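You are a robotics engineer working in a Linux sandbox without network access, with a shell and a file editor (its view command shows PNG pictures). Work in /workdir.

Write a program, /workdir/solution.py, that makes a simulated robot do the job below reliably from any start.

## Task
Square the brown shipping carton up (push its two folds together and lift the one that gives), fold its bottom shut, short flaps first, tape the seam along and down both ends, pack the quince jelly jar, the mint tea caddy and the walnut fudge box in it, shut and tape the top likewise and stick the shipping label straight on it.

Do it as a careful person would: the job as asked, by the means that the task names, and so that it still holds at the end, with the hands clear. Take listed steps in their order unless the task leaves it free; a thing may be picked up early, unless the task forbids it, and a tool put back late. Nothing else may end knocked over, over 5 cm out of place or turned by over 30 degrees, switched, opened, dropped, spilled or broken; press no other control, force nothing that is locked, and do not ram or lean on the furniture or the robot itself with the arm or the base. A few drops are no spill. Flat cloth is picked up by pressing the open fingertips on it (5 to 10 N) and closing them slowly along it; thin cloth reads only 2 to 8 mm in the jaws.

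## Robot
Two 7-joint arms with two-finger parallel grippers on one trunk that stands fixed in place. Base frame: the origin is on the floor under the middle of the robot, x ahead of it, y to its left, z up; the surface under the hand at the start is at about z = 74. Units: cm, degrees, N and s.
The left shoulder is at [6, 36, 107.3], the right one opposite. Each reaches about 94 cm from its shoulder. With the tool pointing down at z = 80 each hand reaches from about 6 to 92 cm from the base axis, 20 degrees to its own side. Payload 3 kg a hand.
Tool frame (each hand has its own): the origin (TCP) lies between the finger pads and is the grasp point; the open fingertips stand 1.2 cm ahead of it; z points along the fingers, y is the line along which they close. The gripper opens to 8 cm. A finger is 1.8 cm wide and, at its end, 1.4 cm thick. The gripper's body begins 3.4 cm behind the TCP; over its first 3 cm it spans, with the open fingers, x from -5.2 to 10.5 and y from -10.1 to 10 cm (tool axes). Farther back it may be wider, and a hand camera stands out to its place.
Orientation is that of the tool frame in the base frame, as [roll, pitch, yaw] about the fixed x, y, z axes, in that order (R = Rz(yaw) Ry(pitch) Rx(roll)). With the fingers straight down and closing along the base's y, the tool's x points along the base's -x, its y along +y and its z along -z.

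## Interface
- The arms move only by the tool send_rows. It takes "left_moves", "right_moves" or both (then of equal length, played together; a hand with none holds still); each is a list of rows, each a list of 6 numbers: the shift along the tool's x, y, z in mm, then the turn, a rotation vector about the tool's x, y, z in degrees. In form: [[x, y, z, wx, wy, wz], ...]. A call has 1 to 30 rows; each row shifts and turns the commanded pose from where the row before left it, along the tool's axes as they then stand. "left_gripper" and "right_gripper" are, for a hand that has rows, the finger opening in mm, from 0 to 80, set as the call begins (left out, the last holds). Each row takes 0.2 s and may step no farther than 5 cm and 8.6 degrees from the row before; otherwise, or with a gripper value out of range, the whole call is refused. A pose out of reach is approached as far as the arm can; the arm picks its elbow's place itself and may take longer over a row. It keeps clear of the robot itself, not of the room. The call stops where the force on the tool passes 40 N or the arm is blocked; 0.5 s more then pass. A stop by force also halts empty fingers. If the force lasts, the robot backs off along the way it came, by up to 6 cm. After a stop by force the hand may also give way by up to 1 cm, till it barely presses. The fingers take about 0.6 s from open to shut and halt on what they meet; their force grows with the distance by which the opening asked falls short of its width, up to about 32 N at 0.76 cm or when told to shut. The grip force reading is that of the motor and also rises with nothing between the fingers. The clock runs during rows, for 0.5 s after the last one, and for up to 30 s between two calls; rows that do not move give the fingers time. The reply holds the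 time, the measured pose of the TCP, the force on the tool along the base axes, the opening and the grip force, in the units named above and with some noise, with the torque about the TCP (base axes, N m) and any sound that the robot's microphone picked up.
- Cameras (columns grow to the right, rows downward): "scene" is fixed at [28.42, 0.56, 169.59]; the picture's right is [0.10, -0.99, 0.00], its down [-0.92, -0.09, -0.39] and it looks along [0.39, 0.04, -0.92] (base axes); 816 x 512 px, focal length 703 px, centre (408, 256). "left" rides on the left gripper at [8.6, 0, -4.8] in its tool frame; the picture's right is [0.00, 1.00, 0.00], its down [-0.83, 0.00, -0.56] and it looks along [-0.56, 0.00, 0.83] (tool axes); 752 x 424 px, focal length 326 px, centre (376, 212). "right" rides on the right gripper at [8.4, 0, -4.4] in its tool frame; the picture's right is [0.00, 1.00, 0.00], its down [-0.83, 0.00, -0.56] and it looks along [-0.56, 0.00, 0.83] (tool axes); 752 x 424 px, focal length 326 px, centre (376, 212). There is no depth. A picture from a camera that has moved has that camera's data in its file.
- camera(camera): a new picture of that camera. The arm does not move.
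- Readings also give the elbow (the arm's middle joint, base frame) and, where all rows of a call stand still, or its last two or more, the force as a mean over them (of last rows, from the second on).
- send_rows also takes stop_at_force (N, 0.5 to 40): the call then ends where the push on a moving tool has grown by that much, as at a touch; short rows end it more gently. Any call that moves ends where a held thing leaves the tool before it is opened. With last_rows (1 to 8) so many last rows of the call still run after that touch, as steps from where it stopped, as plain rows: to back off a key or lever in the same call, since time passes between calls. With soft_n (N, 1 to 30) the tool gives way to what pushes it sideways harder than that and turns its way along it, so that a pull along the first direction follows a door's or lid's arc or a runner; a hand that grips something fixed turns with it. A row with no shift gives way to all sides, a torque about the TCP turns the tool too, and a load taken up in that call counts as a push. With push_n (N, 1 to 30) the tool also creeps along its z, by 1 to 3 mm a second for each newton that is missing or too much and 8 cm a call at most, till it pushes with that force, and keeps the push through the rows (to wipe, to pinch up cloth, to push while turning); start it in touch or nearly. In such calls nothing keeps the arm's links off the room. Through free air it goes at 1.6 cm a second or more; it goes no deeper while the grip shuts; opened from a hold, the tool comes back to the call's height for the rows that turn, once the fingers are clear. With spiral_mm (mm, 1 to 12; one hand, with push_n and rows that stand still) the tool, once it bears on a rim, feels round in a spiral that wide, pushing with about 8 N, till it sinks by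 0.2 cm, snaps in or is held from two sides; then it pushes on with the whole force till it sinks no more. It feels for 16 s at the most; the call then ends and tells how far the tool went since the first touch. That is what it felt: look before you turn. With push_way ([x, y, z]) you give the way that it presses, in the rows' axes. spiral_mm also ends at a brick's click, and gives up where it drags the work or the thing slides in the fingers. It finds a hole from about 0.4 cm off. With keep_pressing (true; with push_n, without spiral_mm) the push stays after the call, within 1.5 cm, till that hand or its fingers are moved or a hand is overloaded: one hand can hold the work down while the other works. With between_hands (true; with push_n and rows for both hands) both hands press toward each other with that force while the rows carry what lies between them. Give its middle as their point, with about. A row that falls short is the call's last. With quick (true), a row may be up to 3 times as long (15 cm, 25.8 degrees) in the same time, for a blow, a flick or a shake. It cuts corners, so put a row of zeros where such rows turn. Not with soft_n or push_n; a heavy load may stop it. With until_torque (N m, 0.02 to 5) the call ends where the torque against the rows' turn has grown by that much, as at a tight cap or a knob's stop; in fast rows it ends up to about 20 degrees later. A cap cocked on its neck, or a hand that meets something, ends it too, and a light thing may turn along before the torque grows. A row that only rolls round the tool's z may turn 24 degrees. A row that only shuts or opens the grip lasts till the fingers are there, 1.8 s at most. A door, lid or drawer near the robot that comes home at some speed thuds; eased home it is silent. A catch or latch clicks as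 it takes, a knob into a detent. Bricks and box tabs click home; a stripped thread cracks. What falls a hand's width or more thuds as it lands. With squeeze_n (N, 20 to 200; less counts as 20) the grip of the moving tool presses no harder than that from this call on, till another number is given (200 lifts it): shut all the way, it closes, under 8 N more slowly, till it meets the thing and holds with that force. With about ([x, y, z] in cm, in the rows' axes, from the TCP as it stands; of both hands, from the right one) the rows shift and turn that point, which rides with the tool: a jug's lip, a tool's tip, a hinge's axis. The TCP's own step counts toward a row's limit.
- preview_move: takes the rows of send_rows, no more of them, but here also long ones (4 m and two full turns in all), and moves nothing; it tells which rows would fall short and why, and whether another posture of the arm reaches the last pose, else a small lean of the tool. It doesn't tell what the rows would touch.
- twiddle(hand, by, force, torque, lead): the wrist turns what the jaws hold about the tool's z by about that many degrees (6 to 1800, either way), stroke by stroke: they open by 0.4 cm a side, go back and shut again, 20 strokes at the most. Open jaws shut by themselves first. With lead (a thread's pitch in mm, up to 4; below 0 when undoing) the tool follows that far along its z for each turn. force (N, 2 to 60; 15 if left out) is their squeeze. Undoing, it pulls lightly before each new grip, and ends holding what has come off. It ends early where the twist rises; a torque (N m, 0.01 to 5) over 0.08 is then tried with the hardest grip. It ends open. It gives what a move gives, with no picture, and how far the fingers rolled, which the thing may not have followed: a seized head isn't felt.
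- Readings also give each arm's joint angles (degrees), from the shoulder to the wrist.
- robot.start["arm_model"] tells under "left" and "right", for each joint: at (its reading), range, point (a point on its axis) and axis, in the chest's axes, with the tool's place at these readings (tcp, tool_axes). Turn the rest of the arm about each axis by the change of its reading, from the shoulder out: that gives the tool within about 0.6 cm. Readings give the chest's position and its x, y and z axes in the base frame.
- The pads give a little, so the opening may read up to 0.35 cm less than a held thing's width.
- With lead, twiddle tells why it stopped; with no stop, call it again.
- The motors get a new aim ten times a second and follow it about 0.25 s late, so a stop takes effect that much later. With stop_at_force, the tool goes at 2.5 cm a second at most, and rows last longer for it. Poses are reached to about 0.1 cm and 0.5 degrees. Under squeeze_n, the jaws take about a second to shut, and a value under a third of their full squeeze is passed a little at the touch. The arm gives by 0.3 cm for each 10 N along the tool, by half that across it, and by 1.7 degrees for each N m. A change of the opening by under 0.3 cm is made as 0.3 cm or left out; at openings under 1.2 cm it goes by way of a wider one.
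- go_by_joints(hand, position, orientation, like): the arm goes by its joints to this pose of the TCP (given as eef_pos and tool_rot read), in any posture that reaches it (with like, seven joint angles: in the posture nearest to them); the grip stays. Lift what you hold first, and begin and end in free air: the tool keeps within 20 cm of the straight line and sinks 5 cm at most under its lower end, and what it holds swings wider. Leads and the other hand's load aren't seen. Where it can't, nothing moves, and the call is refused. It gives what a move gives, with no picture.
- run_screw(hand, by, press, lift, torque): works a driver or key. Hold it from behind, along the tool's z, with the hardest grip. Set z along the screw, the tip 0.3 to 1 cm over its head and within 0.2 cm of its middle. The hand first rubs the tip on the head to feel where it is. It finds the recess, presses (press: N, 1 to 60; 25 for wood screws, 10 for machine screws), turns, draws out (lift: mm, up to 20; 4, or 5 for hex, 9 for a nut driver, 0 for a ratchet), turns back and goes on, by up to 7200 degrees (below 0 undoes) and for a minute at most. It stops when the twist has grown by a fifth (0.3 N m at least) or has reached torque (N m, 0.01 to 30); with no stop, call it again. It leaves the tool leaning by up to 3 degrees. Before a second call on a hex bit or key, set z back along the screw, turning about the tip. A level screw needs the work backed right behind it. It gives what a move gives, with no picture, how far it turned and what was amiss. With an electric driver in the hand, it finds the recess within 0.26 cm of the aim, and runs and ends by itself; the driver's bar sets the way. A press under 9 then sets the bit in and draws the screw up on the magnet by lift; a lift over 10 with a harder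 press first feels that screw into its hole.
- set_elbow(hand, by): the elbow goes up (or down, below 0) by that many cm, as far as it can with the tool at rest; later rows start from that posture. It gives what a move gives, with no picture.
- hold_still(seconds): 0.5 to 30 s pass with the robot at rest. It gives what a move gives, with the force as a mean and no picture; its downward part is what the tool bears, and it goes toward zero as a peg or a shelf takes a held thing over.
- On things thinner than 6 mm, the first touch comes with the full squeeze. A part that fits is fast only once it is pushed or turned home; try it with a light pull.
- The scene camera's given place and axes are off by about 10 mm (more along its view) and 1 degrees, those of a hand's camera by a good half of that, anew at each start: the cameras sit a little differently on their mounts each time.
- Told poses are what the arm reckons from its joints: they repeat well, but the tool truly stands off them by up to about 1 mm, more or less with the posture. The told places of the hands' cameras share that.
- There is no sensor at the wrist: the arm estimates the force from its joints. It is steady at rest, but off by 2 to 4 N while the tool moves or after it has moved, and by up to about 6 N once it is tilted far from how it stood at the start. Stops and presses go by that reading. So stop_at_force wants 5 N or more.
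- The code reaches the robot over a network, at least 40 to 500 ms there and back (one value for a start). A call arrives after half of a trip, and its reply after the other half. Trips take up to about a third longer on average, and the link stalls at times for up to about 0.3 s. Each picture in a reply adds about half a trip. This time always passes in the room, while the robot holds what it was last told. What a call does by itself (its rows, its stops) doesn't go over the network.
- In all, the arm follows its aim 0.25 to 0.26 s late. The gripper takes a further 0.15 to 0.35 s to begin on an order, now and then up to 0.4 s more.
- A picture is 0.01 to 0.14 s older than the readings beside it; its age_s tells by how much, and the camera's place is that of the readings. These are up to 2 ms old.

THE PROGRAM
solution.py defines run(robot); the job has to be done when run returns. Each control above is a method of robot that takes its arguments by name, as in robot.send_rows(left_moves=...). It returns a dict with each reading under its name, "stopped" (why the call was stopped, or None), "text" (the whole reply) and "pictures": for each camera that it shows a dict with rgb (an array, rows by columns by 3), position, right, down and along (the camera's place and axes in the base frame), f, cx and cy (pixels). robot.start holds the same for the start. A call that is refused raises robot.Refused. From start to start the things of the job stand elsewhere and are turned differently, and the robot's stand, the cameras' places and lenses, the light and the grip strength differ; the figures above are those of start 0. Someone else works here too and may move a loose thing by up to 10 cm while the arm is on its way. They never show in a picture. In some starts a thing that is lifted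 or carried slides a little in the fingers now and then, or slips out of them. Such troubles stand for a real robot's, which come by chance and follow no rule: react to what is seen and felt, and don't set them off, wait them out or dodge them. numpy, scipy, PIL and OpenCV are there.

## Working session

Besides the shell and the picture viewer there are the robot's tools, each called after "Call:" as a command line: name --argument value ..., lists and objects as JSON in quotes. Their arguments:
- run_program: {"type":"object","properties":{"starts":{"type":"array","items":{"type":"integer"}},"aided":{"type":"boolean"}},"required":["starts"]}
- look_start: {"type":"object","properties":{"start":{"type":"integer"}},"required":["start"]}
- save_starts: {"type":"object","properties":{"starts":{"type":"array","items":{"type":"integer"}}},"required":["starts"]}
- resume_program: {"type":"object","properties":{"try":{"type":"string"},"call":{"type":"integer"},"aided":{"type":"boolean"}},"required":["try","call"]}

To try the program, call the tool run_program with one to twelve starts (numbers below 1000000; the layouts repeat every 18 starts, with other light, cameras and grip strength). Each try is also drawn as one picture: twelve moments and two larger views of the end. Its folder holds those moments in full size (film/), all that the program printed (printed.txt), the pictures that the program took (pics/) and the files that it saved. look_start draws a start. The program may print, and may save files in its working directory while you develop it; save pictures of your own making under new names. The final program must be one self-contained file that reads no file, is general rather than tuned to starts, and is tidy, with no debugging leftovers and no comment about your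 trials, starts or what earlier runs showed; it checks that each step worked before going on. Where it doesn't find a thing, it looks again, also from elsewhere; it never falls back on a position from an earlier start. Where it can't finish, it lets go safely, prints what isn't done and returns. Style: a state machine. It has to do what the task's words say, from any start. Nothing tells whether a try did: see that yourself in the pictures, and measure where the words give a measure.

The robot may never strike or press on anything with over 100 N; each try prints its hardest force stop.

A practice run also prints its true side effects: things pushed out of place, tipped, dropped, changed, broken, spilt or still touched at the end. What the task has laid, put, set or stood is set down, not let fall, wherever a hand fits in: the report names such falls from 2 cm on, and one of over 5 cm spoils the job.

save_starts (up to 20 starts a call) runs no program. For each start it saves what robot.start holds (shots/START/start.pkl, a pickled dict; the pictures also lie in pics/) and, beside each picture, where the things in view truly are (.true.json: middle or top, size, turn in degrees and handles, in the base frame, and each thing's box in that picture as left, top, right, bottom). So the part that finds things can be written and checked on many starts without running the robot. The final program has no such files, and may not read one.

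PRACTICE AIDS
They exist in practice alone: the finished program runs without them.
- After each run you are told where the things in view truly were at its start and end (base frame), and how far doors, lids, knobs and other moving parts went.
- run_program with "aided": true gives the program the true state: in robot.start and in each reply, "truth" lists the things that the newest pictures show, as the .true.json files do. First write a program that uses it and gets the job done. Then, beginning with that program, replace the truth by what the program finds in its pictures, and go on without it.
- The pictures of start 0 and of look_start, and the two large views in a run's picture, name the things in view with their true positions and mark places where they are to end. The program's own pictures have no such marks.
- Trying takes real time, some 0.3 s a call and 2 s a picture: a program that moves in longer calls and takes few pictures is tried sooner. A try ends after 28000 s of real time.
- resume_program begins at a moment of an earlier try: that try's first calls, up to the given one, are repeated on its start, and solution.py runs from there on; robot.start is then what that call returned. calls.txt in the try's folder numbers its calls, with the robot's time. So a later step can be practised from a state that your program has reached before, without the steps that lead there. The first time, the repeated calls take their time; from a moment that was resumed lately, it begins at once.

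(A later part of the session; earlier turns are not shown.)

View /workdir/tmp/m.png

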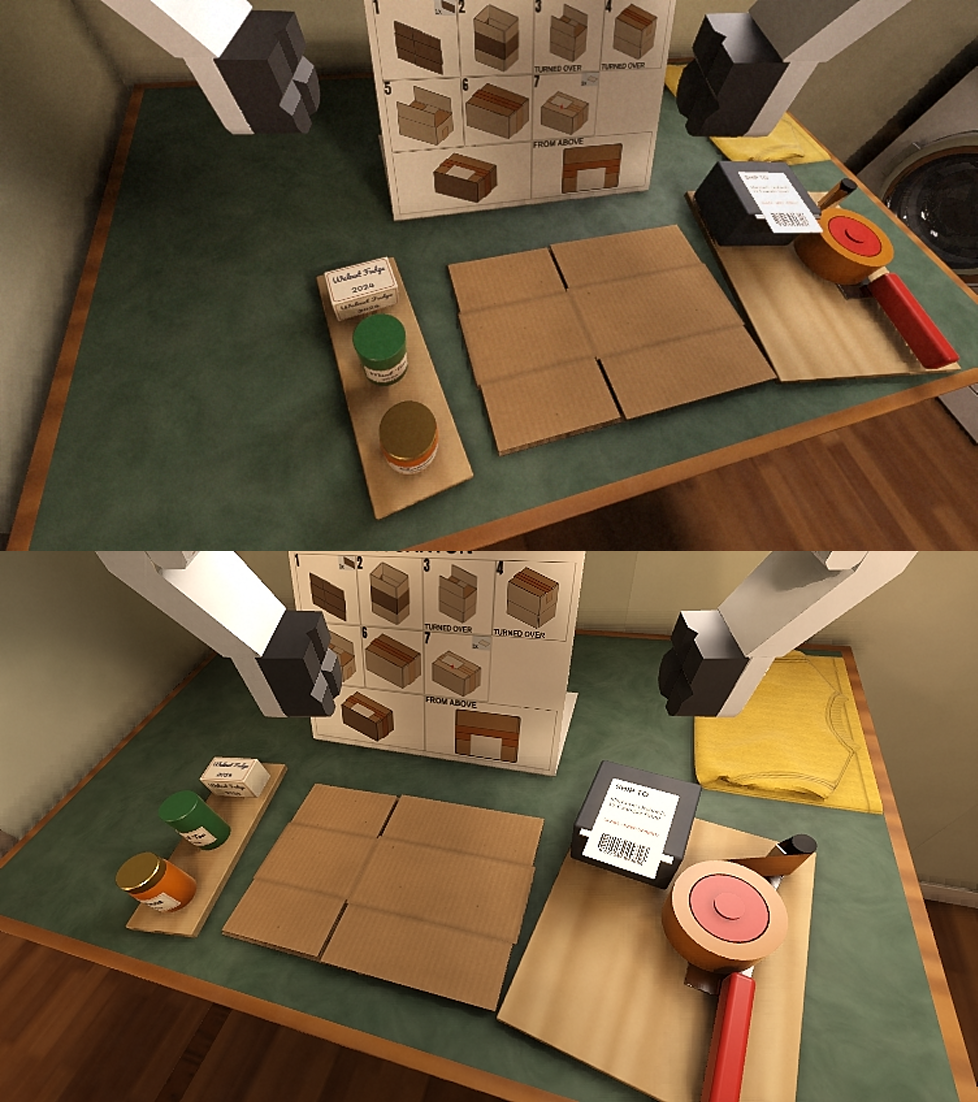

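```bash
cd /workdir && ls && wc -l src/* dev/* tmp/*.py && cat src/a_geometry.py src/b_views.py src/c_models.py
```

```text
build.py
dev
pics
runs
shots
solution.py
src
start0
tmp
   102 src/a_geometry.py
    64 src/b_views.py
    86 src/c_models.py
   120 src/e_arms.py
   130 src/f_poses.py
   546 src/g_job.py
    19 dev/aided.py
    13 dev/c1.py
    19 dev/c2.py
    15 dev/c3.py
    33 dev/d1.py
    19 dev/e1.py
    27 dev/e2.py
    26 dev/e3.py
    11 dev/e4.py
    20 dev/e5.py
    14 dev/e6.py
    19 dev/e7.py
    20 dev/e8.py
    22 dev/f1.py
    18 dev/f2.py
    13 dev/f3.py
    11 dev/f4.py
    29 dev/f5.py
    21 dev/f6.py
    10 dev/f7.py
    13 dev/f8.py
    17 dev/g1.py
    19 dev/g2.py
    13 dev/h1.py
    11 dev/h2.py
    21 dev/h3.py
    20 dev/h4.py
    20 dev/h5.py
     6 dev/h6.py
    50 dev/kin.py
    16 dev/l1.py
    25 dev/l2.py
   154 dev/lib0.py
   161 dev/lib1.py
    76 dev/lib2.py
    15 dev/p1.py
    45 dev/q1.py
    36 dev/q2.py
    35 dev/q3.py
    16 dev/q4.py
     9 dev/q5.py
    16 dev/q6.py
     4 dev/q7.py
    26 dev/s1.py
    24 dev/s2.py
    10 dev/s3.py
     8 dev/s4.py
    16 dev/t1.py
    13 dev/t2.py
    14 dev/t3.py
    11 dev/t4.py
    24 dev/t5.py
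    18 dev/t6.py
    23 dev/t7.py
    41 dev/tools.py
    49 dev/trace.py
    54 dev/truth.py
    16 tmp/a.py
    12 tmp/c1.py
    20 tmp/c2.py
     6 tmp/h1.py
    15 tmp/k1.py
    14 tmp/k2.py
    14 tmp/k3.py
     8 tmp/k4.py
    27 tmp/lay.py
    17 tmp/laymap.py
    25 tmp/layouts.py
    14 tmp/logs.py
    94 tmp/mock.py
    14 tmp/mont.py
    11 tmp/rect.py
    12 tmp/top.py
    14 tmp/vis.py
  2889 total
"""Squares, shuts, tapes, packs and labels a shipping carton with two arms. Units: cm, degrees, N."""
import collections
import contextlib
import copy
import itertools
import math
import re

import cv2
import numpy as np
from scipy.optimize import least_squares
from scipy.spatial.transform import Rotation

# ---------------------------------------------------------------- geometry

X, Y, Z = np.eye(3)
TABLE = 74.0
HANDS = {'left': 1, 'right': -1}


def unit(v):
    v = np.asarray(v, float)
    return v / np.linalg.norm(v)


def sin(degrees):
    return math.sin(math.radians(degrees))


def cos(degrees):
    return math.cos(math.radians(degrees))


def wrap(angle, period=360):
    return (angle + period / 2) % period - period / 2


def turn(axis, degrees):
    x, y, z = axis
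    K = np.array([[0, -z, y], [z, 0, -x], [-y, x, 0]])
    return np.eye(3) + sin(degrees) * K + (1 - cos(degrees)) * K @ K


def axes(z, x):
    """Rotation with the given z axis and its x axis as near as can be to x."""
    z = unit(z)
    x = unit(np.asarray(x, float) - z * np.dot(x, z))
    return np.column_stack([x, np.cross(z, x), z])


def pose(position, R=np.eye(3)):
    T = np.eye(4)
    T[:3, :3], T[:3, 3] = R, position
    return T


def level(position, yaw):
    return pose(position, turn(Z, yaw))


def yaw_of(T):
    return math.degrees(math.atan2(T[1, 0], T[0, 0]))


def apply(T, points):
    return np.asarray(points, float) @ T[:3, :3].T + T[:3, 3]


def local(T, points):
    return (np.asarray(points, float) - T[:3, 3]) @ T[:3, :3]


def shifted(T, by):
    return pose(T[:3, 3] + np.asarray(by, float), T[:3, :3])


def lifted(T, height):
    return pose([T[0, 3], T[1, 3], height], T[:3, :3])


def placed(R, tool_point, place):
    """Pose with rotation R that puts a point of the tool at a place."""
    return pose(np.asarray(place, float) - R @ np.asarray(tool_point, float), R)


def blend(A, B, share):
    spin = Rotation.from_matrix(A[:3, :3].T @ B[:3, :3]).as_rotvec()
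    return pose(A[:3, 3] + share * (B[:3, 3] - A[:3, 3]), A[:3, :3] @ Rotation.from_rotvec(share * spin).as_matrix())


def apart(A, B):
    """Distance and angle between two poses."""
    angle = Rotation.from_matrix(A[:3, :3].T @ B[:3, :3]).magnitude()
    return float(np.linalg.norm(A[:3, 3] - B[:3, 3])), math.degrees(angle)


def both(make):
    """What make gives for each side (1 is left), by hand."""
    return {hand: make(side) for hand, side in HANDS.items()}


DOWN = axes(-Z, -X)


# ---------------------------------------------------------------- pictures

class View:
    """A hand camera's picture with the camera's pose."""

    def __init__(self, hand, picture, mount=np.eye(4)):
        self.hand, self.rgb = hand, np.ascontiguousarray(picture['rgb'])
        self.f, self.centre = picture['f'], np.array([picture['cx'], picture['cy']], float) - .5
        self.told = pose(picture['position'], axes(picture['along'], picture['right']))
        self.T = self.told @ mount
        self.size = np.array(self.rgb.shape[1::-1])

    def project(self, points):
        p = local(self.T, points)
        return self.centre + self.f * p[..., :2] / np.maximum(p[..., 2:], 1e-3)

    def rays(self, pixels):
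        p = (np.asarray(pixels, float) - self.centre) / self.f
        return np.concatenate([p, np.ones_like(p[..., :1])], -1)

    def on_plane(self, pixels, height):
        d = self.rays(pixels) @ self.T[:3, :3].T
        return self.T[:3, 3] + d * (height - self.T[2, 3]) / np.minimum(d[..., 2:], -1e-3)

    def free(self, pixels, margin=3):
        """Which pixels lie inside the picture and clear of the camera's own open fingers."""
        u, v = np.moveaxis(self.rays(pixels)[..., :2], -1, 0)
        inside = ((pixels >= margin) & (pixels <= self.size - 1 - margin)).all(-1)
        return inside & ~((v > .2) & (abs(u) > .3) & (abs(u) < .62 + 1.3 * (v - .2)))


def calibrate(views):
    """Corrections to the told mounts of the hand cameras, from features matched between overlapping views."""
    sift, matcher, found = cv2.SIFT_create(2500, contrastThreshold=.012), cv2.BFMatcher(), []
    for view in views:
        grey = cv2.cvtColor(view.rgb, cv2.COLOR_RGB2GRAY)
        keys, marks = sift.detectAndCompute(np.uint8(255 * np.sqrt(grey / 255)), None)
        pixels = np.array([k.pt for k in keys]) - .25
        keep = view.free(pixels) & (np.array([k.size for k in keys]) < 12)
        found.append((view.rays(pixels[keep]), np.sqrt(marks[keep] / marks[keep].sum(1, keepdims=True))))
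    pairs = []
    for i, j in itertools.combinations(range(len(views)), 2):
        good = [a for a, b in matcher.knnMatch(found[i][1], found[j][1], k=2) if a.distance < .8 * b.distance]
        pairs.append((views[i], views[j], found[i][0][[m.queryIdx for m in good]], found[j][0][[m.trainIdx for m in good]]))

    def mounts(p):
        return {hand: pose(q[:3], Rotation.from_rotvec(q[3:], degrees=True).as_matrix()) for hand, q in zip(HANDS, p.reshape(2, 6))}

    def misses(p):
        M, out = mounts(p), []
        for a, b, ra, rb in pairs:
            T = np.linalg.inv(a.told @ M[a.hand]) @ b.told @ M[b.hand]
            E = np.cross(T[:3, 3], T[:3, :3].T).T
            la, lb = rb @ E.T, ra @ E
            out.append(a.f * (ra * la).sum(1) / np.sqrt((la[:, :2] ** 2 + lb[:, :2] ** 2).sum(1) + 1e-12))
        return np.concatenate(out)

    p = np.zeros(12)
    for scale, gate in ((3, 14), (1, 6), (.4, 2)):
        use = abs(misses(p)) < gate
        p = least_squares(lambda q: np.r_[misses(q)[use], q * .6], p, loss='cauchy', f_scale=scale).x
    return mounts(p), int((abs(misses(p)) < .8).sum())


# ---------------------------------------------------------------- the things of the job

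LENGTH, WIDTH, CARD, FLAP = 11., 7.5, .35, 7.6   # half inner length, half inner width, thickness, flap depth
SHORT_HINGE, LONG_HINGE, LID = 4.7, 5.1, 5.3     # heights over the middle of the walls
BOARD = 1.2
GIFTS = {'jar': 7.1, 'caddy': 7.5, 'fudge': 4.}  # heights, in the order of packing
LABEL = np.array([5.7, 3.8, 8.7])                # half length, half width, height on the feeder

# Room that each thing takes up, as ranges of x, y and z in its own frame, whose origin is on the table.
BULK = {
    'mailing board': [((-16.5, 16.5), (-13.75, 13.75), (0, BOARD))],
    'gift board': [((-14.5, 14.5), (-5, 5), (0, BOARD))],
    'label': [((-3.3, 8.5), (-6, 6), (0, 8.7)), ((-5.7, 0), (-3.8, 3.8), (8, 8.8))],
    'gun': [((-15.3, 0), (-2.7, -.7), (0, 5.6)), ((-1.7, 9.3), (-2, 4), (0, 7)), ((1, 6.6), (-4.6, 6.5), (0, 7)),
            ((9, 15.4), (-6.3, 0), (0, 7))],
    'jar': [((-2.7, 2.7), (-2.7, 2.7), (0, 8.3))],
    'caddy': [((-2.6, 2.6), (-2.6, 2.6), (0, 8.7))],
    'fudge': [((-2.3, 2.3), (-3.75, 3.75), (0, 5.2))],
}


def lattice(*ranges):
    """Points about a centimetre apart that fill a box."""
    return np.array(list(itertools.product(*(np.linspace(a, b, 2 + int((b - a) / 1.3)) for a, b in ranges))))


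def hand_points(opening):
    fingers = [lattice((-.9, .9), sorted(side * np.array([opening / 2, opening / 2 + thick])), height)
               for side in (1, -1) for thick, height in ((1.4, (0, 1.2)), (2.6, (-3.4, -1)))]
    return np.vstack(fingers + [lattice((-2.1, 2.9), (-10.1, 10.1), (-6, -3.4)), lattice((-5.2, -2.1), (-3, 3), (-7, -5.5)),
                                lattice((2.9, 10.9), (-2.6, 2.6), (-6, -4.6))])


def clearance(points, things):
    """Least distance from the points to any of the things; below zero inside one."""
    least = math.inf
    for name, T in things.items():
        p = local(T, points)
        for box in np.array(BULK[name]):
            out = abs(p - box.mean(1)) - np.diff(box)[:, 0] / 2
            least = min(least, (np.linalg.norm(np.maximum(out, 0), axis=1) + np.minimum(out.max(1), 0)).min())
    return least


class Carton:
    """The carton as four walls and eight flaps.

    In its frame, x runs along the seam and z toward the end that is being worked on. That end is up when the
    carton stands and faces the robot when it lies on a short wall. Flaps are listed for that end and then the
    other, each as +x, +y, -x, -y, in degrees folded inward. skew is the angle between the walls.
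    """

    def __init__(self, place, yaw, lying, skew=90.):
        self.place, self.yaw, self.lying, self.skew = np.array(place[:2], float), yaw, lying, skew
        self.flaps = np.zeros((2, 4))
        self.taped = [False, False]

    @property
    def foot(self):
        return LID if self.taped[1] else LONG_HINGE + FLAP

    @property
    def T(self):
        if not self.lying:
            return level([*self.place, TABLE + self.foot], self.yaw)
        R = turn(Z, self.yaw) @ turn(Y, -90) @ turn(Z, 90 - self.skew)
        return pose([*self.place, TABLE + CARD + LENGTH * sin(self.skew)], R)

    def changed(self, **changes):
        other = copy.deepcopy(self)
        vars(other).update(changes)
        return other

    def facing(self, yaw):
        """The standing carton, described from whichever of its two ends brings its yaw nearer to this one."""
        if abs(wrap(self.yaw - yaw)) <= 90:
            return self
        return self.changed(yaw=wrap(self.yaw + 180), flaps=np.roll(self.flaps, 2, 1))

    def grounded(self, T, gap=0):
        """Pose T of the carton, moved up or down to leave this gap to the table."""
        ends = [LID if taped else LONG_HINGE + FLAP for taped in self.taped]
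        corners = list(itertools.product((-LENGTH - CARD, LENGTH + CARD), (-WIDTH - CARD, WIDTH + CARD), (ends[0], -ends[1])))
        return shifted(T, Z * (TABLE + gap - apply(T, corners)[:, 2].min()))
```

```bash
cd /workdir && cat src/e_arms.py src/f_poses.py
```

```text
# ---------------------------------------------------------------- arms

class Setback(Exception):
    """A step did not go as planned."""


CAMERA = pose([8.5, 0, -4.6], axes([-.562, 0, .827], Y))
PARK = both(lambda side: pose([52, 31 * side, 113], DOWN))
EASY_JOINTS = both(lambda side: np.array([-side, -16, 5 * side, 130, side, 62, 3 * side], float))


def sight(eye, target, heading=None):
    """Tool pose that puts the hand's camera at eye, looking at target."""
    along = unit(np.subtract(target, eye))
    ahead = Z if heading is None else [cos(heading), sin(heading), 1]
    return pose(eye, axes(along, np.cross(ahead, along))) @ np.linalg.inv(CAMERA)


def row(A, B):
    spin = Rotation.from_matrix(A[:3, :3].T @ B[:3, :3]).as_rotvec(degrees=True)
    return [*(10 * local(A, B[:3, 3])).tolist(), *spin.tolist()]


class Arms:
    """The robot's controls, in terms of poses in the base frame."""

    def __init__(self, robot):
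        self.robot, self.reading, self.sounds = robot, robot.start, []
        self.settle()

    def at(self, hand):
        R = Rotation.from_euler('xyz', self.reading[hand + '_tool_rot'], degrees=True).as_matrix()
        return pose(self.reading[hand + '_eef_pos'], R)

    def force(self, hand):
        return np.array(self.reading[hand + '_ft_force'])

    def width(self, hand):
        return self.reading[hand + '_grip_width']

    def settle(self):
        """Takes the measured poses as the commanded ones, as the robot does after a stop."""
        self.aim = {hand: self.at(hand) for hand in HANDS}

    def call(self, control, **arguments):
        try:
            self.reading = getattr(self.robot, control)(**arguments)
        except self.robot.Refused as refusal:
            self.settle()
            raise Setback(f'a motion was refused ({refusal})')
        self.sounds += re.findall(r'\w+', ' '.join(re.findall(r'heard:(.*)', self.reading['text'])))
        return self.reading['stopped']

    def wait(self, seconds):
        self.call('hold_still', seconds=seconds)

    def picture(self, hand):
        return self.robot.camera(camera=hand)['pictures'][hand]

    def move(self, left=None, right=None, step=4., spin=8., rest=0, grip=None, **options):
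        """Takes the hands through a pose or a list of poses each. Tells whether a touch ended the motion."""
        ways = {hand: np.reshape(way, (-1, 4, 4)) for hand, way in zip(HANDS, (left, right)) if way is not None}
        track = {hand: [self.aim[hand]] for hand in ways}
        for goals in zip(*ways.values()):
            legs = [(poses[-1], goal) for poses, goal in zip(track.values(), goals)]
            count = max(1, math.ceil(np.max([np.divide(apart(*leg), (step, spin)) for leg in legs]) - 1e-6))
            for poses, leg in zip(track.values(), legs):
                poses += [blend(*leg, k / count) for k in range(1, count + 1)]
        rows = {hand: [row(a, b) for a, b in zip(poses, poses[1:])] + [[0.] * 6] * rest for hand, poses in track.items()}
        if grip is not None:
            options.update({hand + '_gripper': float(min(grip, 80)) for hand in ways})
        for first in range(0, max(map(len, rows.values())), 30):
            stopped = self.call('send_rows', **{hand + '_moves': rows[hand][first:first + 30] for hand in ways}, **options)
            if stopped:
                self.settle()
                if 'stop_at_force' in options and 'changed by' in stopped:
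                    return True
                raise Setback(stopped)
            self.aim.update({hand: poses[min(first + 30, len(poses) - 1)] for hand, poses in track.items()})
            if 'push_n' in options:
                self.aim.update({hand: self.at(hand) for hand in ways})
            elif any(np.max(np.divide(apart(self.aim[hand], self.at(hand)), (3.5, 12))) > 1 for hand in ways):
                self.settle()
                raise Setback('a pose was out of reach')
        return False

    def nudge(self, hand, by, **options):
        return self.move(**{hand: shifted(self.aim[hand], by)}, **options)

    def grip(self, hand, opening, **options):
        """Sets the opening in mm and returns the width between the fingers in cm."""
        self.nudge(hand, [0, 0, 0], grip=opening, rest=5, **options)
        return self.width(hand)

    def stroke(self, hand, by, toward, force, step=.4, lead_in=3):
        """Moves a hand along a surface while it presses toward it."""
        T = self.aim[hand]
        self.move(**{hand: [T] * lead_in + [shifted(T, by)]}, step=step, push_n=force, push_way=(toward @ T[:3, :3]).tolist())

    def jump(self, hand, T, like):
        """Goes to a pose by the joints, into the posture nearest to the given one."""
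        angles = Rotation.from_matrix(T[:3, :3]).as_euler('xyz', degrees=True)
        stopped = self.call('go_by_joints', hand=hand, position=T[:3, 3].tolist(), orientation=angles.tolist(),
                            like=[float(q) for q in like])
        self.settle()
        if stopped:
            raise Setback(stopped)

    def twisted(self, hand):
        return abs(self.reading[hand + '_joint angles'] - EASY_JOINTS[hand])[[0, 2, 4]].max() > 55

    def park(self, *hands):
        """Brings hands that are clear of the work to their resting poses, in an untwisted posture."""
        self.move(**{hand: PARK[hand] for hand in hands}, spin=7, grip=80)
        for hand in hands:
            if abs(self.reading[hand + '_joint angles'] - EASY_JOINTS[hand]).max() > 25:
                self.jump(hand, PARK[hand], EASY_JOINTS[hand])
        self.aim.update({hand: self.at(hand) for hand in hands})


# ---------------------------------------------------------------- where the hands go

TIP = 1.2
SIDEWAYS = axes(-Z, -Y)
FOLD_OPENING = 32
ROLLER = np.array([-17., -3.3, 0])
GUN_GRIP = pose([-3.1, -1.7, 4.2], DOWN)
GUN_CARRY = pose([62, -20, 113], axes(Y, Z))
LABEL_JOINTS = [-5, 25, 15, 123, -150, 30, 60]

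# Eye, target and heading of the left camera's first views; the right one takes their mirror images.
SURVEY = np.array([[44, 26, 122, 74, 12, 74, -10], [58, 42, 118, 76, 8, 74, -70],
                   [42, 20, 110, 90, 14, 78, 25], [58, 24, 118, 68, 18, 74, -25]], float)
LOOKS = np.array([[-13, 23, 33], [-20, 17, 31], [-4, 24, 30]], float)

# For each gift: the tool's roll and yaw in the carton, the grip in the gift's frame, and the TCP's way down.
Berth = collections.namedtuple('Berth', 'roll yaw grip width way')
BERTHS = {
    'jar': Berth(12, -90, [0, 0, 6.1], 5.4, [[0, 4.15, 16], [0, 4.15, 6.3]]),
    'caddy': Berth(0, 0, [0, 0, 6.8], 5.2, [[4.4, 1.2, 18.5], [4.4, 1.2, 12], [5.7, 1.5, 11], [5.7, 1.5, 7.4]]),
    'fudge': Berth(5, -90, [0, 1.5, 3.9], 4.6, [[-.6, -1.7, 16], [-.6, -1.7, 5.4]]),
}


def sweep(first, last):
    return np.linspace(first, last, 1 + math.ceil(abs(last - first) / 10))


def rising_fold_pose(F, y, angle):
    """Left fingertips on the fold that rises, from its place y in the flat carton's frame F."""
    press = np.interp(angle, (5, 10, 24, 45, 52, 62, 72, 87), (1.3, .8, -.4, -1.2, -1.2, -1.75, -1.8, -2.9))
    sink = np.interp(angle, (2, 26, 52, 62, 87), (0, .8, .8, .2, -.2))
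    return F @ pose([0, y - press - 22.3 * (1 - cos(angle)) + drift(angle), .62 + 22.3 * sin(angle) - sink], SIDEWAYS)


def resting_fold_pose(F, y, angle):
    """Right fingertips behind the fold that stays down, leaning away as the wall rises."""
    lean = np.interp(angle, (52, 62, 72), (0, 14, 22))
    return F @ placed(turn(X, lean) @ SIDEWAYS, [-.9, 0, TIP], [-1, y + 2.1 + drift(angle), .2 + lean / 24])


def drift(angle):
    """How far the carton is slid to the left while it opens, to leave room for bending it past square."""
    return np.interp(angle, (62, 72, 80, 87), (0, 2, 6, 11))


def fold_room(F, things):
    """Clearance of both hands while they open a flat carton whose frame is F."""
    poses = [rising_fold_pose(F, 21.4, 2), resting_fold_pose(F, -22.2, 2)]
    poses += [resting_fold_pose(F, -19.4, angle) for angle in (62, 67, 72, 80)]
    return clearance(np.vstack([apply(T, hand_points(FOLD_OPENING / 10)) for T in poses]), things)


def best_slide(F, things, edge):
    """The shift of the flat carton that leaves the hands most room at its folds, and that room."""
    outline = apply(F, lattice((-12.7, 12.7), (-18.8, 18.8), (.5, .5)))
    allowed = min(.6, clearance(outline, things)) - .05
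    options = [(fold_room(F, things), np.zeros(3))]
    for x, y in itertools.product(np.arange(max(edge + 9 - F[0, 3], -12), 2.), np.arange(-3, 6, .75)):
        slide = np.array([x, y, 0])
        if min(clearance(outline + share * slide, things) for share in (.5, 1)) > allowed:
            options.append((fold_room(shifted(F, slide), things), slide))
    room, slide = max(options, key=lambda option: min(option[0], 1.5) - .02 * np.linalg.norm(option[1]))
    return slide, room


def beside_flap(reach, hinge, angle, radius, off):
    """Distance from the carton's middle and height of a point beside a flap, outside it if off > 0."""
    return reach - radius * sin(angle) + off * cos(angle), hinge + radius * cos(angle) + off * sin(angle)


def short_flap_pose(C, side, angle, y=0):
    """One open finger against the outside of a short flap."""
    radius = np.interp(angle, (0, 25, 45, 65, 85, 110, 135), (6, 5.5, 4.8, 4.2, 3.6, 3.3, 3.2))
    x, z = beside_flap(LENGTH + .15, SHORT_HINGE, angle, radius, .2)
    edge = np.interp(angle, (65, 85), (5.4, 4))
    return C @ placed(turn(Y, 20 * side) @ axes(-Z, Y), [0, -side * edge, TIP], [side * x, y, z])


def at_long_flap(C, side, lean, tool_point, x, y, z):
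    return C @ placed(turn(X, -lean * side) @ axes(-Z, side * Y), tool_point, [x, side * y, z])


def long_flap_pose(C, side, angle, x=0, lean=33):
    """Both fingertips against the outside of a long flap."""
    radius = np.interp(angle, (0, 25, 45, 65, 80, 95), (6, 5.7, 5.2, 4.4, 3.8, 3.4))
    edge = np.interp(angle + lean, (78, 98), (-.9, .9))
    return at_long_flap(C, side, lean, [edge, 0, TIP], x, *beside_flap(WIDTH + .15, LONG_HINGE, angle, radius, .2))


def spreading_pose(C, side, angle):
    """Both fingertips against the inside of a long flap."""
    radius = np.interp(angle, (-125, -95, -75, -25), (4.2, 4.6, 5, 5.4))
    lean = np.interp(angle, (-95, -75, -50, -25), (0, 10, 20, 25))
    edge = np.interp(angle, (-95, -75), (-.9, .9))
    return at_long_flap(C, side, lean, [edge, 0, TIP], 0, *beside_flap(WIDTH + .15, LONG_HINGE, angle, radius, -.2))


def raising_pose(C, side, angle, gap=0):
    """The sides of the fingers against the edge of a long flap that leans outward."""
    y, z = beside_flap(WIDTH + .15, LONG_HINGE, angle, FLAP, 0)
    return at_long_flap(C, side, np.interp(angle, (-70, -58, -45, -30), (30, 20, 5, 0)), [-.9, 0, -.4], 0, y + gap, z)


def clamp_pose(C, side, half):
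    """Fingertips flat on a long wall, near the end next to the robot."""
    up = turn(Y, -30) @ Z
    return C @ placed(axes(-side * cos(8) * Y - sin(8) * up, up), [.7, 0, TIP], [-7, side * half, 1.5])


def seam_hold_pose(C, x, z, lean):
    """A fingertip on either side of the seam."""
    return C @ placed(turn(Y, -lean) @ DOWN, [.9, 0, TIP], [x, 0, z])


def gun_pose(C, roller, x, z, lean):
    """The gun's roller in the plane of the seam, its handle leaning toward the robot."""
    return C @ placed(turn(Y, -lean) @ axes(Y, Z), roller, [x, 0, z])


def gift_tool(name):
    berth = BERTHS[name]
    return turn(X, berth.roll) @ turn(Z, berth.yaw) @ DOWN


def label_pose(F, x, z, pitch):
    """The hand pitched forward with one finger over the other, as it holds the label's end."""
    return F @ placed(axes([sin(pitch), 0, -cos(pitch)], -Y), [0, 0, TIP], [x, 0, z])
```

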